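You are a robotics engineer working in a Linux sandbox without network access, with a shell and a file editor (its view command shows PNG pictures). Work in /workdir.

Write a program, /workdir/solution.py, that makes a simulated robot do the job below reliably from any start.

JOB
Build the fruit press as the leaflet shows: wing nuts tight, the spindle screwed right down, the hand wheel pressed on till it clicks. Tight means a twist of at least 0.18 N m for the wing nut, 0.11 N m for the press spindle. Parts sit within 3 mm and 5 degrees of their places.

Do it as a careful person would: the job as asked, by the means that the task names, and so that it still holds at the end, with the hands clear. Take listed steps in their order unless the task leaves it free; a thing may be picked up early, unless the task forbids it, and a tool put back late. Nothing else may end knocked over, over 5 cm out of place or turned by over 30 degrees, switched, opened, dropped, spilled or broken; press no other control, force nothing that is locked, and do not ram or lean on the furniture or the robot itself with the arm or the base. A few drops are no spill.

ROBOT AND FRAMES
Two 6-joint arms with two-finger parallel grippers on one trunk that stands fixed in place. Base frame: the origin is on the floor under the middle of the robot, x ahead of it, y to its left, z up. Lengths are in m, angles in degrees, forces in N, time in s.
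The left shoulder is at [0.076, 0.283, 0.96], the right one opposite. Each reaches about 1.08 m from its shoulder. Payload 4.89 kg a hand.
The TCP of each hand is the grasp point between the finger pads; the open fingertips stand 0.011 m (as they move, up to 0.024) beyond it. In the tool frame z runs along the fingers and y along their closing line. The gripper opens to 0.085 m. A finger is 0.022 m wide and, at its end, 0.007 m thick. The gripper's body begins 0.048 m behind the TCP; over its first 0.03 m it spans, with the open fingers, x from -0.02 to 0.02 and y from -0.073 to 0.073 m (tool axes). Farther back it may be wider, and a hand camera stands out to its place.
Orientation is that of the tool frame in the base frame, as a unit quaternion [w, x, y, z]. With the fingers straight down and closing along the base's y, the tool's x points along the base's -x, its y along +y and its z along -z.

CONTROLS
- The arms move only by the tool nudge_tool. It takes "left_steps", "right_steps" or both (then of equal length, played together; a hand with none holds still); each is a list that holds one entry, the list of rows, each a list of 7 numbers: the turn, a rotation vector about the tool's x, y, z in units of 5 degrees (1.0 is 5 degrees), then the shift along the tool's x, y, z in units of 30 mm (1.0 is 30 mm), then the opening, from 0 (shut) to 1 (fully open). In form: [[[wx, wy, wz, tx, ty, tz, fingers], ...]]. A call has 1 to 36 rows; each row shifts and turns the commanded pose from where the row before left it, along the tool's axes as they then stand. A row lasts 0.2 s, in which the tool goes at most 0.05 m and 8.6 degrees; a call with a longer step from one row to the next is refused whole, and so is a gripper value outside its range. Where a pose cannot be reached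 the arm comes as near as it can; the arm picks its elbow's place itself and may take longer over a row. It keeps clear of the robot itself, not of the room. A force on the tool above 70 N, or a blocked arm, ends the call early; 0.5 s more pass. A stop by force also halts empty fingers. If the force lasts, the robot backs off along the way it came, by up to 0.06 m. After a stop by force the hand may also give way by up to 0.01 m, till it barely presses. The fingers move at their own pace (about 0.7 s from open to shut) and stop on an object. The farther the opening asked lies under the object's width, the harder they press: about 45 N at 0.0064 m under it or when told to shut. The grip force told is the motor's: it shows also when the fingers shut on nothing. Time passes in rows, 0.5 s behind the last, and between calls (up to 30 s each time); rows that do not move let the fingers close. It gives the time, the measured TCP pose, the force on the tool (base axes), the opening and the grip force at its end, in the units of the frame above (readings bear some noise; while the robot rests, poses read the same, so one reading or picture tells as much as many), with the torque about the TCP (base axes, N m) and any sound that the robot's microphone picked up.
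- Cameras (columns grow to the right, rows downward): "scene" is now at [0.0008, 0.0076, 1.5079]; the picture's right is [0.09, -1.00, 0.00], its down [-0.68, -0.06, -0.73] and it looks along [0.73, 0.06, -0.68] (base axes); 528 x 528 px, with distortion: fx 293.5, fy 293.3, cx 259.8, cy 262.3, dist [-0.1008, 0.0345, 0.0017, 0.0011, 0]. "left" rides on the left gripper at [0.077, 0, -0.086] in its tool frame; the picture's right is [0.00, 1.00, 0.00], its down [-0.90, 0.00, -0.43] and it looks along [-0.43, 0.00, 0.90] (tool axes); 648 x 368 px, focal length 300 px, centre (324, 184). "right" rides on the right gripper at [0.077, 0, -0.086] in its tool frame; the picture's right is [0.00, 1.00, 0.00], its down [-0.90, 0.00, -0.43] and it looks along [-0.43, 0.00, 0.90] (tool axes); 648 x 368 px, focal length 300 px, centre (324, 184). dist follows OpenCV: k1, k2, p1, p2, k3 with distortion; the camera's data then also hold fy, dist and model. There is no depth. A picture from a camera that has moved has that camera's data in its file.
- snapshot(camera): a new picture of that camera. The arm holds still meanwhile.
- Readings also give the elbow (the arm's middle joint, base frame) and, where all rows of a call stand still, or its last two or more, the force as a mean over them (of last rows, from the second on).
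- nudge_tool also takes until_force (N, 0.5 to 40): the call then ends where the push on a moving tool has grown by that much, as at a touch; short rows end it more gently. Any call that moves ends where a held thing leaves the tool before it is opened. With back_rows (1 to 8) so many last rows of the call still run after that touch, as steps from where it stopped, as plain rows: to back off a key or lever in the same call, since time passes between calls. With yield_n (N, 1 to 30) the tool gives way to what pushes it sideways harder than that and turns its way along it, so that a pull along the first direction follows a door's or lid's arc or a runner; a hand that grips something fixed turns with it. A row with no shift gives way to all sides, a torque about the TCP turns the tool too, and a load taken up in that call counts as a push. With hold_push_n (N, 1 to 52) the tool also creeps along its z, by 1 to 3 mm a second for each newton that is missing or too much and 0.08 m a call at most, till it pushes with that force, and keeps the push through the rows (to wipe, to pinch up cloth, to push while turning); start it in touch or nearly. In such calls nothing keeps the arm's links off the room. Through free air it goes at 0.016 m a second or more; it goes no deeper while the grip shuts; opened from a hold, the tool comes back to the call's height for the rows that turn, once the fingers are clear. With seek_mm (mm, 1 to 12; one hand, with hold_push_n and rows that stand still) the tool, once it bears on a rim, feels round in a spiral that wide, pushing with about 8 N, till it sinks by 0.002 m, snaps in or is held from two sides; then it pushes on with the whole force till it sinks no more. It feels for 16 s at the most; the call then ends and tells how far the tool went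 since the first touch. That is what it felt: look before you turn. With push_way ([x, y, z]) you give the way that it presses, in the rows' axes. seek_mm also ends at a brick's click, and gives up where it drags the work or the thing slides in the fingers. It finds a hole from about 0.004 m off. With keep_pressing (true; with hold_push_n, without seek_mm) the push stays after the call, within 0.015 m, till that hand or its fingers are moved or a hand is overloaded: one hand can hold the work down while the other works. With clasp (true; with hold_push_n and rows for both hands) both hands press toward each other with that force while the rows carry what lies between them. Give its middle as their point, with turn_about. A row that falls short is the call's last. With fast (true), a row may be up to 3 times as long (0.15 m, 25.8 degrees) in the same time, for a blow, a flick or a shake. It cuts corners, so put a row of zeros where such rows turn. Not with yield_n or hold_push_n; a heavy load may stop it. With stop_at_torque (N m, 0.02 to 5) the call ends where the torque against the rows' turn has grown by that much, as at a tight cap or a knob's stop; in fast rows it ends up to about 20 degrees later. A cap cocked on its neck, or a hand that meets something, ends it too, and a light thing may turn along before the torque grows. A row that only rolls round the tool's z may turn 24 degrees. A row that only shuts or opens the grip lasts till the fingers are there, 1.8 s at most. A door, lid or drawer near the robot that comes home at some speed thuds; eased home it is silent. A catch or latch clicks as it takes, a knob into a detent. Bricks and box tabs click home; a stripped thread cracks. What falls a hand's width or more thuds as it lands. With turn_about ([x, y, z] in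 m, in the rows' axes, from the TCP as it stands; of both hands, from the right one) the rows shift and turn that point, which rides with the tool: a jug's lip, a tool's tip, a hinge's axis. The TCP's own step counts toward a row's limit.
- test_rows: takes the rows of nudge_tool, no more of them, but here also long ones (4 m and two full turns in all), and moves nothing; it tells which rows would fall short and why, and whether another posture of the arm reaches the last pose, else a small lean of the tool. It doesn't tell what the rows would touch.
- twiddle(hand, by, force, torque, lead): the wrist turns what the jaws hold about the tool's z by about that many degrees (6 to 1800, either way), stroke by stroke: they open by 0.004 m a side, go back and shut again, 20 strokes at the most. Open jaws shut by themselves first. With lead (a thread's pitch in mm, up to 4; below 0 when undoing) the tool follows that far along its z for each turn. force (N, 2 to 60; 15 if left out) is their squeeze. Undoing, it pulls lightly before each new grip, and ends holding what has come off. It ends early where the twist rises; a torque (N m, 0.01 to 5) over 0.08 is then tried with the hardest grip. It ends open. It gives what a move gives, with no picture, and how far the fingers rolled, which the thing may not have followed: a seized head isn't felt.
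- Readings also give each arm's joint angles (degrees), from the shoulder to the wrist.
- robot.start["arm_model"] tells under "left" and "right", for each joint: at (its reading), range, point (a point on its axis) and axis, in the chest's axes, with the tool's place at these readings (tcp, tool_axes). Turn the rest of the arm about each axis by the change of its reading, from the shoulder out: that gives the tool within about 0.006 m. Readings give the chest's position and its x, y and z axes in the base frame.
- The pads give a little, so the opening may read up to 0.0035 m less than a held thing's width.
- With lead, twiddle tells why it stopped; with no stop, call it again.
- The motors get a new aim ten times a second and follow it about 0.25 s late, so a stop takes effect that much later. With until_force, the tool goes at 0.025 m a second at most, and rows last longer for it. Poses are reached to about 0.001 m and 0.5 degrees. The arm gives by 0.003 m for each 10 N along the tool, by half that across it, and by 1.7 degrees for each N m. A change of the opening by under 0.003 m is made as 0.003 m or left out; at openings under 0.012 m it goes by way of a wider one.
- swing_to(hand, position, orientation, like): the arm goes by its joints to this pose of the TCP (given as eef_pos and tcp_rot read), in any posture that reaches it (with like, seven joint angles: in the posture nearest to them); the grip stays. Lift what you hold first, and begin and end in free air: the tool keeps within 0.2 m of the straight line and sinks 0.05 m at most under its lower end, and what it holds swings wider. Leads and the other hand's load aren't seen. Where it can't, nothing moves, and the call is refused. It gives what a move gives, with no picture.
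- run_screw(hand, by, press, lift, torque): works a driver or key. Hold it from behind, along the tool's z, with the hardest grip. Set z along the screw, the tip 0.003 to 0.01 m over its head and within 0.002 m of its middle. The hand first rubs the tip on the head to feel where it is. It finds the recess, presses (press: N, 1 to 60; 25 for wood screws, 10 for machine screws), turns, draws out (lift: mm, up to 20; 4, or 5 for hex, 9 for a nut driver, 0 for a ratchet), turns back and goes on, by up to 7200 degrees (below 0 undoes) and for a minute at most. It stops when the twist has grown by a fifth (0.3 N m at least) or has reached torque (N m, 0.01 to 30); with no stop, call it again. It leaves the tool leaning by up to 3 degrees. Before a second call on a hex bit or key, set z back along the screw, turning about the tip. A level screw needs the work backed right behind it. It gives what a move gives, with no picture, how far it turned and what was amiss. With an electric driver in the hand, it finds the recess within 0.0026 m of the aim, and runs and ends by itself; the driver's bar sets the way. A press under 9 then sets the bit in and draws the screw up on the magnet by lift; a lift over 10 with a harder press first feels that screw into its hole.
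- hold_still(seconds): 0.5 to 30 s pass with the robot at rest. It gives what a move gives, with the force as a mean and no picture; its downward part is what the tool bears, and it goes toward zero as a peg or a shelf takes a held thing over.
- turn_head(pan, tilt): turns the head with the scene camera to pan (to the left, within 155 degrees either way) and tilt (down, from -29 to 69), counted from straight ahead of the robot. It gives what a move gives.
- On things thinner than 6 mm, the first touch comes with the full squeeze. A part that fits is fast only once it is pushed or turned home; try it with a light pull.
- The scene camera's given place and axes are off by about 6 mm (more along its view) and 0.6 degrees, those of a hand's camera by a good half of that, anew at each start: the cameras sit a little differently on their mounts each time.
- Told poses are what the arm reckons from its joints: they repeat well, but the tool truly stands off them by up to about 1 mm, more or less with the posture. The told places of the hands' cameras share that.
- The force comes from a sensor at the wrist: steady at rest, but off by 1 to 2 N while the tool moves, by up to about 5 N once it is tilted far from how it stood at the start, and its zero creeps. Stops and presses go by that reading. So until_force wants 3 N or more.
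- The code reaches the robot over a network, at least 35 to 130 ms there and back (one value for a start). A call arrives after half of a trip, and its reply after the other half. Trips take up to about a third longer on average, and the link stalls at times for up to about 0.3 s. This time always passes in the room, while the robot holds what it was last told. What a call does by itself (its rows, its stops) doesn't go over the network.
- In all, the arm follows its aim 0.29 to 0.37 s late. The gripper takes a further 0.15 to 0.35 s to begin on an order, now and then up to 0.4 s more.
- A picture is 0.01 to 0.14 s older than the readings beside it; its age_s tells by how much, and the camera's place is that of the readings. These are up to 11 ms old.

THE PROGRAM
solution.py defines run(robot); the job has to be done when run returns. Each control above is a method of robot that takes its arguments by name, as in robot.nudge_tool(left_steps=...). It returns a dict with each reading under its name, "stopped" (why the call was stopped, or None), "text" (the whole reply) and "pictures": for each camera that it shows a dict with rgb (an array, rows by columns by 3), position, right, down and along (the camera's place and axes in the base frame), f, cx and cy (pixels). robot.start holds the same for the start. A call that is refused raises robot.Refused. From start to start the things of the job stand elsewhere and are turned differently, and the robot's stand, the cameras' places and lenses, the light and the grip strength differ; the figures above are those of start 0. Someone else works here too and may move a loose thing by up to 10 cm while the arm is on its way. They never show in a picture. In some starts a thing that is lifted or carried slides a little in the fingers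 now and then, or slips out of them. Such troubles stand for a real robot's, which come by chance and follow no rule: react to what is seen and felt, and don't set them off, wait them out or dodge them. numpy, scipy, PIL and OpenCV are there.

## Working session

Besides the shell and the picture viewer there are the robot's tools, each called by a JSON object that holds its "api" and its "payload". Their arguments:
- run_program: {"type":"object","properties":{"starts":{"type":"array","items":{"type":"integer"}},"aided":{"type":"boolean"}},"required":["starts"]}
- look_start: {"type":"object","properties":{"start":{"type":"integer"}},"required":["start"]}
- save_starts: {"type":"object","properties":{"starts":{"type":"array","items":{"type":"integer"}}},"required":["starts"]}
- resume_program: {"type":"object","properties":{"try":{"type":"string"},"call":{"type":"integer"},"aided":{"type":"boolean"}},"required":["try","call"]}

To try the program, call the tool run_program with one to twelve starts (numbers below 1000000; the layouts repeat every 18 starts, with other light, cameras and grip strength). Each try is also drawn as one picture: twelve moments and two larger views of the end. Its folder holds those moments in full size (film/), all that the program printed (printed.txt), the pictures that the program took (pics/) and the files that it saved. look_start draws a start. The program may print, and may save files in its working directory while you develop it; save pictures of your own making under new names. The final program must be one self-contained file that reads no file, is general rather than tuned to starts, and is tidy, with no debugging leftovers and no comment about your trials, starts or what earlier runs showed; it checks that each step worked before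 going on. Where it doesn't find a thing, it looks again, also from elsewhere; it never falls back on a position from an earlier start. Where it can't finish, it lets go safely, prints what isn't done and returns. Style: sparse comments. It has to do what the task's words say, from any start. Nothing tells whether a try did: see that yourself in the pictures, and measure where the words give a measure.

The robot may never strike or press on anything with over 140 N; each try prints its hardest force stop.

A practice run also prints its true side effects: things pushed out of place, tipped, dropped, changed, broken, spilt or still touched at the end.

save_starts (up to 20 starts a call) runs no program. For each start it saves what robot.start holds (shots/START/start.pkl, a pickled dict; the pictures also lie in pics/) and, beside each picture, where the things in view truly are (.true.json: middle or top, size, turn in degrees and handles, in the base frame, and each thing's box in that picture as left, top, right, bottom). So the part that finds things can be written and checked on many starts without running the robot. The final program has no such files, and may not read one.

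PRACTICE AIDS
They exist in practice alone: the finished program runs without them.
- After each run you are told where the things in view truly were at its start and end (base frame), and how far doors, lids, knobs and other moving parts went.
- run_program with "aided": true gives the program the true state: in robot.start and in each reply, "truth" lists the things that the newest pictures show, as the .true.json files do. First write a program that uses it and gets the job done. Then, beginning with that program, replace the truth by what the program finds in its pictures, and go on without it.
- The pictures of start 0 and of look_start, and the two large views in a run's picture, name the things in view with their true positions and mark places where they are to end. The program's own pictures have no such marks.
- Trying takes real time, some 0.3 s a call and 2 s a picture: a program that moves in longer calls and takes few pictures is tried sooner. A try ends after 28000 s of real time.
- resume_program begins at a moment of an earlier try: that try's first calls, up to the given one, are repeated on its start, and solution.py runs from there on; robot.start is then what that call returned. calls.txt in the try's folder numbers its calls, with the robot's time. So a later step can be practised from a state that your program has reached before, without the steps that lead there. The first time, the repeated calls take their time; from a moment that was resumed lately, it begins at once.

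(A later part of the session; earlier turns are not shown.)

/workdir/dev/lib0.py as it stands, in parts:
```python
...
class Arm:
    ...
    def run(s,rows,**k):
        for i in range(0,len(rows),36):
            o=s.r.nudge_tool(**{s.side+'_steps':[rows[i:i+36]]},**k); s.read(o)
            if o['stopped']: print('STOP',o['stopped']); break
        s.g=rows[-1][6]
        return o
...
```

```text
right go [0.7956 0.1643 0.973 ] err mm [ 0.0256  0.6876 -0.5339] rot 0.19 q [29.7, 63.3, 0.0, 22.3, 100.3, 87.9, 90.2] F [-1.3 -0.8 -0.7] w 0.0853 t 63.5
right go [0.7884 0.1514 0.9694] err mm [ 0.0415  0.6513 -0.7005] rot 0.27 q [29.4, 59.0, 0.0, 31.3, 105.3, 88.2, 29.7] F [-0.7 -0.5 -0.4] w 0.0853 t 66.8
right go [0.7984 0.1372 0.9692] err mm [0.0257 0.2095 0.2997] rot 0.15 q [28.0, 58.8, 0.0, 31.6, 105.1, 87.4, -41.6] F [-0.6 -0.6 -0.9] w 0.0853 t 69.5
right go [0.792  0.1231 0.974 ] err mm [-0.435  -0.1509 -0.1116] rot 0.41 q [26.9, 49.6, 0.0, 52.8, 127.1, 85.4, -132.5] F [-1.1 -1.5 -1.1] w 0.0853 t 72.7
right go [ 0.9099 -0.0443  0.9652] err mm [-0.8992 -1.2704 -0.2671] rot 0.48 q [14.9, 59.8, 0.0, 30.1, 104.4, 87.6, -134.5] F [-0.6 -0.7 -1. ] w 0.0853 t 74.9
right go [ 0.8525 -0.1842  0.9682] err mm [-0.2082 -0.0537  0.0339] rot 0.32 q [6.7, 43.0, 0.0, 59.1, 112.3, 88.0, -143.1] F [-0.9  0.3 -1.1] w 0.0853 t 76.6
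right go [ 0.7222 -0.253   0.9682] err mm [-0.3544  0.5333  0.6733] rot 0.2 q [2.1, 23.6, 0.0, 90.5, 123.9, 87.8, -147.8] F [-1.2  0.6 -0.1] w 0.0853 t 78.4
right go [ 0.7251 -0.0603  0.9678] err mm [ 0.8872 -0.5491 -0.6167] rot 0.41 q [17.6, 33.3, 0.0, 75.4, 118.3, 88.2, -132.0] F [-0.5 -0.4 -0.5] w 0.0853 t 81.1
right go [ 0.726  -0.0608  0.9672] err mm [ 0.1  0.6 -0.1] rot 0.39 q [17.5, 33.4, 0.0, 75.2, 118.1, 87.9, -56.3] F [-0.4 -1.2 -1.1] w 0.0853 t 84.8
right go [ 0.73   -0.039   0.9695] err mm [ 0.2114  0.2    -0.075 ] rot 0.26 q [19.7, 40.1, 0.0, 60.8, 101.0, 90.2, 19.7] F [ 0.7 -0.3 -0.7] w 0.0853 t 87.5
right go [ 0.73   -0.239   0.9695] err mm [0.2114 0.     0.125 ] rot 0.28 q [3.9, 29.3, 0.0, 78.4, 107.5, 89.9, 3.7] F [-0.4  0.3 -0.5] w 0.0853 t 89.6
right go [ 0.86   -0.169   0.9695] err mm [ 0.0114 -0.5    -0.375 ] rot 0.43 q [8.2, 52.4, 0.0, 38.7, 90.9, 90.0, 8.0] F [ 0.2  0.2 -0.1] w 0.0853 t 91.4
right go [ 0.8827 -0.039   0.9689] err mm [1.0816 0.246  0.5613] rot 0.49 q [15.8, 54.6, 0.0, 39.7, 109.3, 88.2, 16.5] F [-0.4 -0.3 -0.9] w 0.0853 t 93.0
104.4183566570282

start 11: the program ran to its end; ended at 88 s after 70 calls; force stops 0; side effects: none; picture: runs/004_start11/film.png
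truly, at the start (base frame, m): press base middle [0.76, 0.12, 0.834], turned -90.0 degrees; oak stave middle [0.718, 0.522, 0.797], turned -91.0 degrees; oak stave middle [0.718, 0.469, 0.797], turned -91.0 degrees; oak stave middle [0.717, 0.416, 0.797], turned -91.0 degrees; oak stave middle [0.621, 0.136, 0.787], turned 34.0 degrees; oak stave middle [0.624, 0.214, 0.787], turned 13.0 degrees; oak stave middle [0.684, 0.605, 0.787], turned 62.0 degrees; oak stave middle [0.628, 0.395, 0.787], turned -21.0 degrees; oak stave middle [0.782, 0.415, 0.797], turned -91.0 degrees; oak stave middle [0.686, 0.329, 0.797], turned 107.0 degrees; oak stave middle [0.868, 0.285, 0.797], turned 41.0 degrees; pulp strainer middle [0.697, -0.136, 0.785], turned -82.0 degrees; top hoop middle [0.881, 0.459, 0.76], turned -91.0 degrees; pressing plate middle [0.673, -0.277, 0.787], turned -7.0 degrees; crossbar middle [0.89, -0.178, 0.776], turned -82.0 degrees; spacer tube middle [0.846, 0.325, 0.802], turned -91.0 degrees
truly, at the end (base frame, m): press base middle [0.76, 0.12, 0.834], turned -90.0 degrees; oak stave middle [0.718, 0.522, 0.797], turned -91.0 degrees; oak stave middle [0.718, 0.469, 0.797], turned -91.0 degrees; oak stave middle [0.717, 0.416, 0.797], turned -91.0 degrees; oak stave middle [0.621, 0.136, 0.787], turned 34.0 degrees; oak stave middle [0.624, 0.214, 0.787], turned 13.0 degrees; oak stave middle [0.684, 0.605, 0.787], turned 62.0 degrees; oak stave middle [0.628, 0.395, 0.787], turned -21.0 degrees; oak stave middle [0.782, 0.415, 0.797], turned -91.0 degrees; oak stave middle [0.686, 0.329, 0.797], turned 107.0 degrees; oak stave middle [0.868, 0.285, 0.797], turned 41.0 degrees; pulp strainer middle [0.697, -0.136, 0.785], turned -82.0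 degrees; top hoop middle [0.881, 0.459, 0.76], turned -91.0 degrees; pressing plate middle [0.673, -0.277, 0.787], turned -7.0 degrees; crossbar middle [0.89, -0.178, 0.776], turned -82.0 degrees; spacer tube middle [0.846, 0.325, 0.802], turned -91.0 degrees
3 0.7] w 0.0853 t 48.7
left go [0.55 0.45 1.05] err mm [-0.4 -0.7 -0.8] rot 0.28 q [-19.4, -1.2, 0.0, 105.1, 103.9, 89.7, -19.4] F [0.1 0.5 0. ] w 0.0853 t 51.9
right go [ 0.55   -0.3005  1.0504] err mm [0.  0.2 0. ] rot 0.39 q [-1.6, 0.7, 0.0, 102.9, 103.6, 90.0, 78.1] F [ 0.5  0.2 -0.6] w 0.0853 t 54.7
right go [0.7483 0.101  0.9664] err mm [ 0.4219  0.259  -0.288 ] rot 0.15 q [27.6, 46.6, 0.0, 54.7, 116.1, 87.8, 157.9] F [ 0.5 -0.5  0.4] w 0.0853 t 57.8
right go [0.7595 0.121  0.9689] err mm [ 0.4114 -0.3967  0.8813] rot 0.22 q [28.8, 58.2, 0.0, 29.1, 92.3, 89.3, 89.0] F [ 0.2 -0.1 -0.1] w 0.0853 t 60.5
right go [0.7535 0.1106 0.968 ] err mm [ 0.1834  0.0801 -0.2554] rot 0.48 q [28.4, 55.3, 0.0, 35.1, 95.5, 89.2, 28.0] F [-0.1  0.1 -0.6] w 0.0853 t 62.9
right go [0.7491 0.0901 0.965 ] err mm [0.0933 0.1276 0.2998] rot 0.38 q [27.0, 48.5, 0.0, 49.5, 107.8, 88.3, -42.4] F [-0.2 -0.3  0. ] w 0.0853 t 65.5
right go [0.7275 0.0627 0.9741] err mm [-0.4879 -0.7455 -0.4797] rot 0.5 q [25.0, 36.7, 0.0, 75.9, 137.5, 85.0, -133.9] F [ 0.  -0.6  0.3] w 0.0853 t 68.8
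right go [ 0.8595 -0.098   0.968 ] err mm [ 0.3788  0.01   -0.9161] rot 0.5 q [12.5, 49.5, 0.0, 47.3, 106.3, 88.2, -137.4] F [-0.4  0.1  0. ] w 0.0853 t 70.9
right go [ 0.7881 -0.2437  0.9682] err mm [-0.7692  0.7106  0.6577] rot 0.25 q [2.7, 32.0, 0.0, 77.5, 119.6, 88.0, -147.2] F [ 0.1 -0.3 -0.6] w 0.0853 t 72.8
right go [ 0.6577 -0.312   0.9683] err mm [-0.1728  0.8725  0.2772] rot 0.39 q [-3.4, 14.1, 0.0, 103.6, 127.4, 87.5, -152.9] F [ 0.1  0.  -0.6] w 0.0853 t 74.5
right go [ 0.6606 -0.1204  0.9679] err mm [-0.4393  0.0812 -0.4729] rot 0.4 q [14.2, 22.1, 0.0, 92.7, 124.6, 87.9, -135.9] F [-0.1 -0.8 -0.6] w 0.0853 t 76.3
right go [ 0.6602 -0.1203  0.9674] err mm [ 0.2 -0.3 -0.3] rot 0.26 q [14.1, 22.1, 0.0, 92.8, 124.7, 87.6, -59.9] F [-0.1 -0.2 -0.4] w 0.0853 t 79.2
right go [ 0.666  -0.1     0.9695] err mm [ 0.3114 -0.1     0.325 ] rot 0.36 q [16.6, 28.1, 0.0, 80.2, 108.3, 90.1, 16.9] F [ 0.  -0.4 -1.2] w 0.0853 t 81.9
right go [ 0.666  -0.3     0.9695] err mm [-0.1886 -0.8     0.125 ] rot 0.28 q [-1.4, 19.2, 0.0, 93.2, 112.5, 89.9, -1.6] F [-0.6  0.4 -0.7] w 0.0853 t 84.0
right go [ 0.796  -0.23    0.9695] err mm [-0.0886  0.5    -0.375 ] rot 0.11 q [4.4, 38.6, 0.0, 63.4, 101.9, 90.0, 4.3] F [ 0.   0.4 -1. ] w 0.0853 t 85.7
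right go [ 0.866  -0.08    0.9695] err mm [ 1.2114  0.1    -0.675 ] rot 0.53 q [14.1, 63.0, 0.0, 18.5, 81.3, 90.2, 14.5] F [ 0.2  0.4 -0.5] w 0.0853 t 87.5
99.28971886634827

start 14: the program ran to its end; ended at 91 s after 70 calls; force stops 0; side effects: none; picture: runs/004_start14/film.png
truly, at the start (base frame, m): press base middle [0.81, 0.17, 0.834], turned -90.0 degrees; oak stave middle [0.756, 0.576, 0.797], turned -90.0 degrees; oak stave middle [0.756, 0.524, 0.797], turned -90.0 degrees; oak stave middle [0.81, 0.673, 0.787], turned 22.0 degrees; oak stave middle [0.686, 0.332, 0.787], turned 175.0 degrees; oak stave middle [0.671, 0.415, 0.787], turned -151.0 degrees; oak stave middle [0.714, 0.578, 0.752], turned 7.0 degrees; oak stave middle [0.887, 0.62, 0.787], turned -175.0 degrees; oak stave middle [0.821, 0.47, 0.797], turned -90.0 degrees; oak stave middle [1.046, 0.409, 0.762], turned 91.0 degrees; oak stave middle [0.67, 0.238, 0.787], turned -179.0 degrees; pulp strainer middle [0.749, -0.082, 0.785], turned -94.0 degrees; top hoop middle [0.919, 0.514, 0.76], turned -90.0 degrees; pressing plate middle [0.709, -0.324, 0.782], turned 38.0 degrees; crossbar middle [0.928, -0.166, 0.776], turned -94.0 degrees; spacer tube middle [0.885, 0.38, 0.802], turned -90.0 degrees
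truly, at the end (base frame, m): press base middle [0.81, 0.17, 0.834], turned -90.0 degrees; oak stave middle [0.756, 0.576, 0.797], turned -90.0 degrees; oak stave middle [0.756, 0.524, 0.797], turned -90.0 degrees; oak stave middle [0.81, 0.673, 0.787], turned 22.0 degrees; oak stave middle [0.686, 0.332, 0.787], turned 175.0 degrees; oak stave middle [0.671, 0.415, 0.787], turned -151.0 degrees; oak stave middle [0.714, 0.578, 0.752], turned 7.0 degrees; oak stave middle [0.887, 0.62, 0.787], turned -175.0 degrees; oak stave middle [0.821, 0.47, 0.797], turned -90.0 degrees; oak stave middle [1.046, 0.409, 0.762], turned 91.0 degrees; oak stave middle [0.67, 0.238, 0.787], turned -179.0 degrees; pulp strainer middle [0.749, -0.082, 0.785], turned -94.0 degrees; top hoop middle [0.919, 0.514, 0.76], turned -90.0 degrees; crossbar middle [0.928, -0.166, 0.776], turned -94.0 degrees; spacer tube middle [0.885, 0.38, 0.802], turned -90.0 degrees; spacer tube middle [0.955, 0.379, 0.802], turned -90.0 degrees
.1] w 0.0851 t 49.8
left go [0.55 0.45 1.05] err mm [0.3 1.5 1. ] rot 0.41 q [-19.7, -1.0, 0.0, 104.5, 103.2, 89.7, -19.7] F [ 0.2 -0.2 -1.2] w 0.0851 t 53.2
right go [ 0.55   -0.2997  1.0502] err mm [-0.3  0.   0.1] rot 0.41 q [-1.6, 0.7, 0.0, 103.0, 103.7, 90.1, 79.0] F [-0.2 -0.2 -1.4] w 0.0851 t 56.4
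right go [0.7986 0.1507 0.9664] err mm [-0.6674  0.7411  0.405 ] rot 0.1 q [28.9, 60.8, 0.0, 28.0, 103.7, 87.6, 159.2] F [-1.  -0.1 -0.5] w 0.0851 t 60.1
right go [0.7816 0.1533 0.973 ] err mm [ 0.1314 -0.4201  0.1669] rot 0.4 q [29.5, 57.4, 0.0, 33.8, 106.4, 87.8, 89.7] F [ 0.3  0.  -1.2] w 0.0851 t 62.7
right go [0.7744 0.1405 0.9694] err mm [ 0.4473 -0.3563  0.1   ] rot 0.43 q [29.1, 54.9, 0.0, 38.9, 108.5, 88.2, 29.4] F [-0.3  0.5 -0.7] w 0.0851 t 65.2
right go [0.7844 0.1262 0.9692] err mm [-0.6685  0.102   0.3993] rot 0.38 q [27.8, 54.6, 0.0, 39.4, 108.5, 87.3, -41.9] F [ 0.3  0.5 -0.6] w 0.0851 t 67.8
right go [0.778  0.1121 0.974 ] err mm [ 0.6754 -0.464  -0.2129] rot 0.37 q [26.6, 46.7, 0.0, 58.2, 129.9, 85.4, -132.4] F [-0.3  0.4 -1.6] w 0.0851 t 71.0
right go [ 0.8958 -0.0551  0.9652] err mm [-0.0126  0.1415 -0.5783] rot 0.16 q [14.5, 55.7, 0.0, 38.1, 108.5, 87.4, -135.3] F [-0.9 -0.5 -0.6] w 0.0851 t 73.1
right go [ 0.8384 -0.195   0.9682] err mm [-0.4374  0.2176  0.7222] rot 0.19 q [6.0, 40.6, 0.0, 63.0, 113.4, 88.0, -143.7] F [-0.3  0.2 -0.4] w 0.0851 t 74.7
right go [ 0.7081 -0.2637  0.9682] err mm [-0.1727  0.2242 -0.3417] rot 0.05 q [1.1, 21.6, 0.0, 93.4, 124.7, 87.7, -148.6] F [ 0.   0.2 -1.3] w 0.0851 t 76.3
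right go [ 0.7111 -0.0712  0.9678] err mm [-0.0571  0.2519 -0.5232] rot 0.5 q [17.2, 30.9, 0.0, 79.4, 120.0, 88.4, -132.4] F [-0.2  0.  -0.8] w 0.0851 t 78.2
right go [ 0.711  -0.0709  0.9673] err mm [ 0.4 -0.2  0.1] rot 0.08 q [17.2, 30.9, 0.0, 79.3, 119.9, 88.3, -56.7] F [-0.5  0.1 -1. ] w 0.0851 t 81.0
right go [ 0.716  -0.05    0.9695] err mm [ 0.2114 -0.1     0.225 ] rot 0.43 q [19.1, 37.5, 0.0, 65.1, 102.5, 89.8, 18.9] F [-1.2 -1.1 -1.1] w 0.0851 t 83.8
right go [ 0.716  -0.25    0.9695] err mm [-0.3886  0.6     0.025 ] rot 0.26 q [3.3, 27.0, 0.0, 81.9, 108.9, 90.2, 3.3] F [-0.5 -0.4 -0.3] w 0.0851 t 86.5
right go [ 0.846  -0.18    0.9695] err mm [-0.1886 -1.1     0.725 ] rot 0.43 q [7.5, 48.5, 0.0, 45.9, 94.7, 89.8, 7.6] F [-0.5 -0.5 -1.1] w 0.0851 t 89.2
right go [ 0.8831 -0.0434  0.9737] err mm [-0.6721  0.0614 -0.8795] rot 0.36 q [15.7, 58.8, 0.0, 29.1, 97.3, 88.7, 15.7] F [-0.4  0.9 -1. ] w 0.0851 t 90.8
100.0152804851532

start 16: the program ran to its end; ended at 113 s after 73 calls; force stops 0; side effects: none; picture: runs/004_start16/film.png
truly, at the start (base frame, m): press base middle [0.774, 0.177, 0.834], turned -90.0 degrees; oak stave middle [0.745, 0.581, 0.797], turned -90.0 degrees; oak stave middle [0.745, 0.528, 0.797], turned -90.0 degrees; oak stave middle [0.675, 0.571, 0.787], turned 95.0 degrees; oak stave middle [1.001, 0.298, 0.787], turned -101.0 degrees; oak stave middle [0.971, 0.301, 0.787], turned 99.0 degrees; oak stave middle [0.72, 0.529, 0.797], turned 89.0 degrees; oak stave middle [0.795, 0.62, 0.787], turned -176.0 degrees; oak stave middle [0.81, 0.475, 0.797], turned -90.0 degrees; oak stave middle [0.86, 0.293, 0.745], turned -141.0 degrees; oak stave middle [0.981, 0.42, 0.797], turned -2.0 degrees;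 pulp strainer middle [0.691, -0.081, 0.785], turned 48.0 degrees; top hoop middle [0.908, 0.52, 0.76], turned -90.0 degrees; pressing plate middle [0.729, -0.235, 0.787], turned 6.0 degrees; crossbar middle [0.936, -0.143, 0.776], turned -82.0 degrees; spacer tube middle [0.875, 0.385, 0.802], turned -90.0 degrees
truly, at the end (base frame, m): press base middle [0.774, 0.177, 0.834], turned -90.0 degrees; oak stave middle [0.745, 0.581, 0.797], turned -90.0 degrees; oak stave middle [0.745, 0.528, 0.797], turned -90.0 degrees; oak stave middle [0.675, 0.571, 0.787], turned 95.0 degrees; oak stave middle [1.001, 0.298, 0.787], turned -101.0 degrees; oak stave middle [0.971, 0.301, 0.787], turned 99.0 degrees; oak stave middle [0.72, 0.529, 0.797], turned 89.0 degrees; oak stave middle [0.795, 0.62, 0.787], turned -176.0 degrees; oak stave middle [0.81, 0.475, 0.797], turned -90.0 degrees; oak stave middle [0.86, 0.293, 0.745], turned -141.0 degrees; oak stave middle [0.981, 0.42, 0.797], turned -2.0 degrees; pulp strainer middle [0.691, -0.081, 0.785], turned 48.0 degrees; top hoop middle [0.908, 0.52, 0.76], turned -90.0 degrees; pressing plate middle [0.729, -0.235, 0.787], turned 6.0 degrees; crossbar middle [0.936, -0.143, 0.776], turned -82.0 degrees; spacer tube middle [0.875, 0.385, 0.802], turned -90.0 degrees
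.0851 t 73.0
left go [0.55 0.45 1.05] err mm [ 0.8 -0.4  1.4] rot 0.16 q [-19.3, -1.1, 0.0, 104.6, 103.5, 89.9, -19.3] F [ 0.4  0.2 -0.3] w 0.0851 t 76.8
right go [ 0.5503 -0.3008  1.0504] err mm [-0.4  0.4 -0.1] rot 0.36 q [-1.7, 0.7, 0.0, 103.0, 103.7, 90.0, 79.6] F [ 0.2 -0.1  0.1] w 0.0851 t 79.6
right go [0.7634 0.1566 0.9664] err mm [-1.0117  0.1115 -0.7132] rot 0.27 q [30.3, 54.9, 0.0, 39.4, 109.2, 87.9, 160.5] F [ 0.1 -0.5  0.7] w 0.0851 t 83.0
right go [0.7618 0.1677 0.9671] err mm [ 0.4799 -0.1863  0.0182] rot 0.06 q [31.1, 61.5, 0.0, 24.9, 96.3, 88.6, 91.3] F [ 0.1 -0.2 -0.1] w 0.0851 t 85.7
right go [0.7559 0.1574 0.9651] err mm [-0.0466  0.508   0.768 ] rot 0.44 q [30.7, 58.0, 0.0, 32.0, 100.1, 88.3, 31.1] F [ 0.6 -0.3  0.6] w 0.0851 t 88.0
right go [0.7615 0.1421 0.9738] err mm [ 0.0693 -0.4131 -0.2199] rot 0.49 q [29.6, 57.2, 0.0, 31.9, 98.5, 88.2, -40.4] F [-0.3  0.1  0.6] w 0.0851 t 90.5
right go [0.7436 0.1172 0.9738] err mm [ 0.111  -0.1565  0.4794] rot 0.44 q [28.0, 43.0, 0.0, 64.8, 132.8, 85.5, -131.0] F [ 0.7 -0.6  1.3] w 0.0851 t 93.6
right go [ 0.8742 -0.0425  0.9679] err mm [-0.4814  1.6716 -0.6295] rot 0.14 q [16.0, 56.7, 0.0, 34.1, 100.5, 88.4, -134.0] F [ 0.2 -0.4  0.7] w 0.0851 t 96.3
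right go [ 0.8026 -0.1887  0.9681] err mm [ 0.061  -0.6467  0.1549] rot 0.5 q [6.6, 36.0, 0.0, 71.0, 116.8, 87.7, -142.9] F [0.5 0.2 0.2] w 0.0851 t 98.0
right go [ 0.6723 -0.2574  0.9682] err mm [-0.2685 -0.055   1.2935] rot 0.37 q [1.8, 17.3, 0.0, 99.1, 126.1, 87.8, -148.3] F [ 0.1 -0.2  0.1] w 0.0851 t 99.5
right go [ 0.6756 -0.065   0.9678] err mm [ 1.4395 -1.4828 -0.8654] rot 0.29 q [18.3, 27.3, 0.0, 85.1, 122.0, 88.1, -131.5] F [-0.4 -0.3  0.2] w 0.0851 t 102.1
right go [ 0.677  -0.0665  0.9669] err mm [-0.7  0.8  0.2] rot 0.28 q [18.4, 27.3, 0.0, 85.0, 121.9, 88.2, -55.1] F [ 0.2 -0.3  0.4] w 0.0851 t 105.6
right go [ 0.68   -0.043   0.9695] err mm [ 0.1114  0.1    -0.675 ] rot 0.34 q [20.6, 33.7, 0.0, 71.4, 104.8, 89.9, 20.6] F [-0.2 -0.4 -0.6] w 0.0851 t 108.3
right go [ 0.68   -0.243   0.9695] err mm [ 0.7114 -0.3     0.525 ] rot 0.46 q [3.9, 22.6, 0.0, 88.4, 111.5, 90.0, 3.9] F [-0.1  0.2 -0.4] w 0.0851 t 110.2
right go [ 0.81   -0.173   0.9695] err mm [-0.4886  0.6    -0.775 ] rot 0.36 q [8.4, 43.3, 0.0, 55.3, 98.3, 89.8, 8.4] F [-0.4 -0.6  0.2] w 0.0851 t 111.6
right go [ 0.8659 -0.0297  0.9678] err mm [-0.4084 -0.2814  0.1528] rot 0.26 q [17.1, 61.8, 0.0, 22.4, 89.0, 89.4, 17.1] F [ 0.1 -0.6  0. ] w 0.0851 t 113.1
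117.07132267951965

start 17: the program ran to its end; ended at 89 s after 70 calls; force stops 0; side effects: none; picture: runs/004_start17/film.png
truly, at the start (base frame, m): press base middle [0.759, 0.063, 0.834], turned -93.0 degrees; oak stave middle [0.695, 0.481, 0.797], turned -90.0 degrees; oak stave middle [0.695, 0.428, 0.797], turned -90.0 degrees; oak stave middle [0.676, 0.548, 0.787], turned -103.0 degrees; oak stave middle [0.869, 0.174, 0.745], turned 21.0 degrees; oak stave middle [0.957, 0.229, 0.787], turned -19.0 degrees; oak stave middle [0.615, 0.381, 0.787], turned -104.0 degrees; oak stave middle [0.626, 0.526, 0.787], turned -89.0 degrees; oak stave middle [0.76, 0.375, 0.797], turned -90.0 degrees; oak stave middle [0.76, 0.248, 0.797], turned 91.0 degrees; oak stave middle [0.946, 0.126, 0.787], turned 94.0 degrees; pulp strainer middle [0.648, -0.162, 0.785], turned -166.0 degrees; top hoop middle [0.858, 0.42, 0.76], turned -90.0 degrees; pressing plate middle [0.646, -0.294, 0.787], turned -174.0 degrees; crossbar middle [0.878, -0.245, 0.776], turned -95.0 degrees; spacer tube middle [0.825, 0.285, 0.802], turned -90.0 degrees
truly, at the end (base frame, m): press base middle [0.759, 0.063, 0.834], turned -93.0 degrees; oak stave middle [0.695, 0.481, 0.797], turned -90.0 degrees; oak stave middle [0.695, 0.428, 0.797], turned -90.0 degrees; oak stave middle [0.676, 0.548, 0.787], turned -103.0 degrees; oak stave middle [0.869, 0.174, 0.745], turned 21.0 degrees; oak stave middle [0.957, 0.229, 0.787], turned -19.0 degrees; oak stave middle [0.615, 0.381, 0.787], turned -104.0 degrees; oak stave middle [0.626, 0.526, 0.787], turned -89.0 degrees; oak stave middle [0.76, 0.375, 0.797], turned -90.0 degrees; oak stave middle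 [0.76, 0.248, 0.797], turned 91.0 degrees; oak stave middle [0.946, 0.126, 0.787], turned 94.0 degrees; pulp strainer middle [0.648, -0.162, 0.785], turned -166.0 degrees; top hoop middle [0.858, 0.42, 0.76], turned -90.0 degrees; pressing plate middle [0.646, -0.294, 0.787], turned -174.0 degrees; crossbar middle [0.878, -0.245, 0.776], turned -95.0 degrees; spacer tube middle [0.825, 0.285, 0.802], turned -90.0 degrees
10.2] F [ 0.5  0.4 -0.2] w 0.0851 t 48.6
left go [0.55 0.45 1.05] err mm [-0.8 -2.  -0.3] rot 0.11 q [-19.2, -1.3, 0.0, 105.0, 103.7, 90.0, -19.2] F [0.1 0.1 0.1] w 0.0851 t 52.8
right go [ 0.5496 -0.3007  1.0497] err mm [0.2 0.7 0.1] rot 0.56 q [-1.6, 0.7, 0.0, 103.0, 103.8, 90.1, 76.9] F [0. 0. 0.] w 0.0851 t 55.5
right go [0.7459 0.046  0.9663] err mm [-2.0689  1.2709  0.1526] rot 0.14 q [24.3, 41.1, 0.0, 64.5, 120.4, 87.6, 154.5] F [ 0.  -0.7  0.6] w 0.0851 t 58.6
right go [0.771  0.0734 0.9695] err mm [ 0.3057 -0.3021  0.525 ] rot 0.15 q [25.8, 59.2, 0.0, 25.7, 84.8, 89.9, 85.7] F [-0.4  0.1 -0.1] w 0.0851 t 61.2
right go [0.765  0.063  0.9695] err mm [-0.0886  0.2    -0.275 ] rot 0.34 q [25.4, 56.0, 0.0, 32.1, 88.1, 90.0, 25.0] F [ 0.5 -0.2 -0.5] w 0.0851 t 63.6
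right go [0.7472 0.0344 0.9651] err mm [0.1335 0.0166 0.0383] rot 0.34 q [23.5, 42.7, 0.0, 59.9, 112.7, 88.0, -46.2] F [0.4 0.  0.3] w 0.0851 t 66.2
right go [0.7243 0.0127 0.965 ] err mm [-0.3493  0.0787 -0.129 ] rot 0.41 q [21.9, 33.4, 0.0, 82.5, 140.4, 85.3, -137.1] F [ 0.7 -1.4  0.7] w 0.0851 t 69.3
right go [ 0.8578 -0.1532  0.9681] err mm [ 0.4596 -0.8545 -1.2139] rot 0.37 q [8.7, 45.6, 0.0, 54.4, 109.8, 87.9, -141.1] F [ 0.1 -0.7 -0.1] w 0.0851 t 71.5
right go [ 0.7866 -0.2985  0.9683] err mm [-0.7817 -0.1069  0.1561] rot 0.26 q [-1.7, 30.3, 0.0, 80.1, 120.4, 87.7, -151.7] F [ 0.  -0.2  0.4] w 0.0851 t 73.3
right go [ 0.6563 -0.3662  0.9684] err mm [0.4493 0.7865 0.2606] rot 0.19 q [-8.7, 13.0, 0.0, 104.9, 127.6, 87.6, -158.3] F [0.7 0.1 0. ] w 0.0851 t 74.9
right go [ 0.6586 -0.1753  0.968 ] err mm [-0.1317 -0.0308 -0.8011] rot 0.56 q [9.6, 19.2, 0.0, 96.9, 125.6, 88.3, -140.0] F [ 0.  -0.5  0.5] w 0.0851 t 76.7
right go [ 0.6585 -0.1753  0.9672] err mm [0.  0.1 0.4] rot 0.42 q [9.5, 19.1, 0.0, 97.1, 125.9, 87.8, -64.3] F [ 0.  -0.6  0.4] w 0.0851 t 79.5
right go [ 0.665  -0.157   0.9695] err mm [-0.0886 -0.2     0.125 ] rot 0.26 q [11.7, 24.8, 0.0, 85.3, 109.9, 90.0, 11.5] F [-0.2 -1.2 -0.1] w 0.0851 t 82.2
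right go [ 0.665  -0.357   0.9695] err mm [ 0.1114  0.4    -0.175 ] rot 0.36 q [-6.6, 18.2, 0.0, 94.7, 112.9, 90.3, -6.5] F [ 0.1 -0.1  0.4] w 0.0851 t 84.9
right go [ 0.795  -0.287   0.9695] err mm [-0.5886 -0.8     0.825 ] rot 0.38 q [-0.2, 36.4, 0.0, 67.0, 103.4, 89.7, -0.1] F [-0.1 -0.3 -0.1] w 0.0851 t 87.4
right go [ 0.865  -0.137   0.9695] err mm [-0.8886  1.      0.025 ] rot 0.16 q [10.4, 55.4, 0.0, 33.1, 88.6, 89.9, 10.5] F [0.1 0.3 0.2] w 0.0851 t 89.2
99.65141868591309
```

```bash
cd /workdir; ls runs; tail -qn1 runs/*/printed.txt | cut -c1-100
```

```text
002_start0
003_start0
004_start0
004_start1
004_start10
004_start11
004_start14
004_start16
004_start17
004_start2
004_start3
004_start4
004_start5
004_start7
26.02114701271057
112.15140628814697
99.02941870689392
118.72443342208862
104.4183566570282
99.28971886634827
100.0152804851532
117.07132267951965
99.65141868591309
96.26266074180603
99.37799859046936
120.97228121757507
94.70900583267212
102.11027312278748
```

```bash
cd /workdir; cat > dev/data.py <<'E'
import json,glob,os,pickle,cv2,numpy as np
def load_pic(png):
    d=json.load(open(png[:-4]+'.json'))
    for k in('position','right','down','along','dist'):
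        if k in d: d[k]=np.array(d[k],float)
    d['rgb']=cv2.imread(png)[...,::-1].copy(); d['file']=png
    return d
def pics(run,cam):
    return [load_pic(p) for p in sorted(glob.glob(f'/workdir/runs/{run}/pics/*_{cam}.png'))]
def truth(s):
    return json.load(open(f'/workdir/shots/{s%18}/pics/000_scene.true.json'))['things']
E
cat > tmp/ba.py <<'E'
import sys; sys.path.insert(0,'dev')
from data import *
from scipy.spatial.transform import Rotation as Rot
from scipy.optimize import least_squares
import itertools
def ba(P):
    sift=cv2.SIFT_create(contrastThreshold=0.02)
    K=[]
    for p in P:
        g=cv2.resize(cv2.cvtColor(p['rgb'],cv2.COLOR_RGB2GRAY),None,fx=2,fy=2,interpolation=cv2.INTER_CUBIC)
        k,d=sift.detectAndCompute(g,None)
        K.append((np.array([x.pt for x in k])/2-0.25-0.125,d))
    M=[]
    for i,j in itertools.combinations(range(len(P)),2):
        m=cv2.BFMatcher().knnMatch(K[i][1],K[j][1],k=2)
        m=[a for a,b in m if a.distance<0.7*b.distance]
        if len(m)>5: M.append((i,j,K[i][0][[a.queryIdx for a in m]],K[j][0][[a.trainIdx for a in m]]))
    def res(x):
        out=[]
        dR=Rot.from_rotvec(x[3:]).as_matrix()
        C=[]
        for p in P:
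            R=np.c_[p['right'],p['down'],p['along']]; C.append((p['position']+R@x[:3],R@dR))
        for i,j,a,b in M:
            ra=np.c_[(a+0.5-[324,184])/299.9,np.ones(len(a))]@C[i][1].T; rb=np.c_[(b+0.5-[324,184])/299.9,np.ones(len(a))]@C[j][1].T
            t=C[j][0]-C[i][0]; t/=np.linalg.norm(t)
            n=np.cross(t,ra); n2=np.cross(t,rb)
            out.append((n*rb).sum(1)/np.sqrt((n**2).sum(1)+(n2**2).sum(1))*300)
        return np.concatenate(out)
    x=np.zeros(6)
    for s in(4,1,0.5): x=least_squares(res,x,loss='cauchy',f_scale=s,x_scale=1e-3).x
    r=res(x); print(len(r),np.median(abs(r)),x[:3]*1000,np.degrees(x[3:]))
    return x
if __name__=='__main__':
    for run in['003_start0','004_start0']:
        for c in('left','right'):
            P=pics(run,c); P=P[1:8] if (run[2]=='3' and c=='left') else P[1:17]
            x=ba(P); np.save(f'tmp/cal_{run}_{c}.npy',x)
E
time python3 tmp/ba.py
```

```text
2863 8.4185740655472 [ 2.09484039 -2.54776317 -3.5392126 ] [ 0.08184514  0.17219092 -0.11093508]
8138 20.333836640493942 [-2.95811969 -0.37760259 -1.79753154] [-0.00807954  0.27499443 -0.42286887]
10115 31.859618704536693 [ 2.40254715 -2.56372021 -2.17026852] [ 0.06672909  0.12919279 -0.04502217]
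6405 33.133015046781324 [-2.98355701 -0.20468694 -2.72415447] [-0.06441066  0.29418233 -0.43517803]
real	0m31.543s
user	0m57.433s
sys	0m0.571s
```

```bash
cd /workdir; cat > tmp/rect.py <<'E'
import sys; sys.path.insert(0,'dev')
from data import *
from scipy.spatial.transform import Rotation as Rot
def cam(p,x):
    R=np.c_[p['right'],p['down'],p['along']]; return p['position']+R@x[:3],R@Rot.from_rotvec(x[3:]).as_matrix()
def rect(p,x,o,ex,ey,n,res):
    c,R=cam(p,x); u,v=np.meshgrid((np.arange(n[0])-n[0]/2)*res,(np.arange(n[1])-n[1]/2)*res)
    X=(np.array(o)+u[...,None]*np.array(ex)+v[...,None]*np.array(ey)-c)@R
    mx=(X[...,0]/X[...,2]*299.9+323.5).astype('f4'); my=(X[...,1]/X[...,2]*299.9+183.5).astype('f4')
    return cv2.remap(p['rgb'],mx,my,cv2.INTER_CUBIC)
def grid(im,res,step=0.01):
    h,w=im.shape[:2]; im=im.copy()
    for k in range(-30,31):
        a=int(round(w/2+k*step/res)); b=int(round(h/2+k*step/res))
        for j in range(-30,31):
            cv2.circle(im,(a,int(round(h/2+j*step/res))),1,(255,255,0) if k%5 or j%5 else (255,0,255),-1)
    return im
if __name__=='__main__':
    P=pics('003_start0','left')[1:8]; x=np.load('tmp/cal_003_start0_left.npy')
    for z in np.arange(0.784,0.806,0.002):
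        S=np.array([rect(p,x,[0.854,0.062,z],[0,-1,0],[-1,0,0],(300,300),0.0005).mean(2) for p in P])
        m=S.mean(0); yy,xx=np.mgrid[:300,:300]; k=(np.hypot(xx-150,yy-150)>100)&(np.hypot(xx-150,yy-150)<150)
        print(round(z,3),m[k].std())
    z=float(sys.argv[1])
    S=np.median([rect(p,x,[0.854,0.062,z],[0,-1,0],[-1,0,0],(1400,1300),0.0002) for p in P],0)
    cv2.imwrite('tmp/a.png',grid(np.clip(S*1.6,0,255).astype('u1'),0.0002)[...,::-1])
E
python3 tmp/rect.py 0.792
```

```text
0.784 13.220924574802789
0.786 14.854370724286033
0.788 17.342456074070547
0.79 20.410490652855373
0.792 24.286151810805194
0.794 29.128549489268767
0.796 33.867481198728484
0.798 35.203000977186534
0.8 31.442179977087864
0.802 25.644204400809087
0.804 20.781415115033624
0.806 17.8755632586682
```

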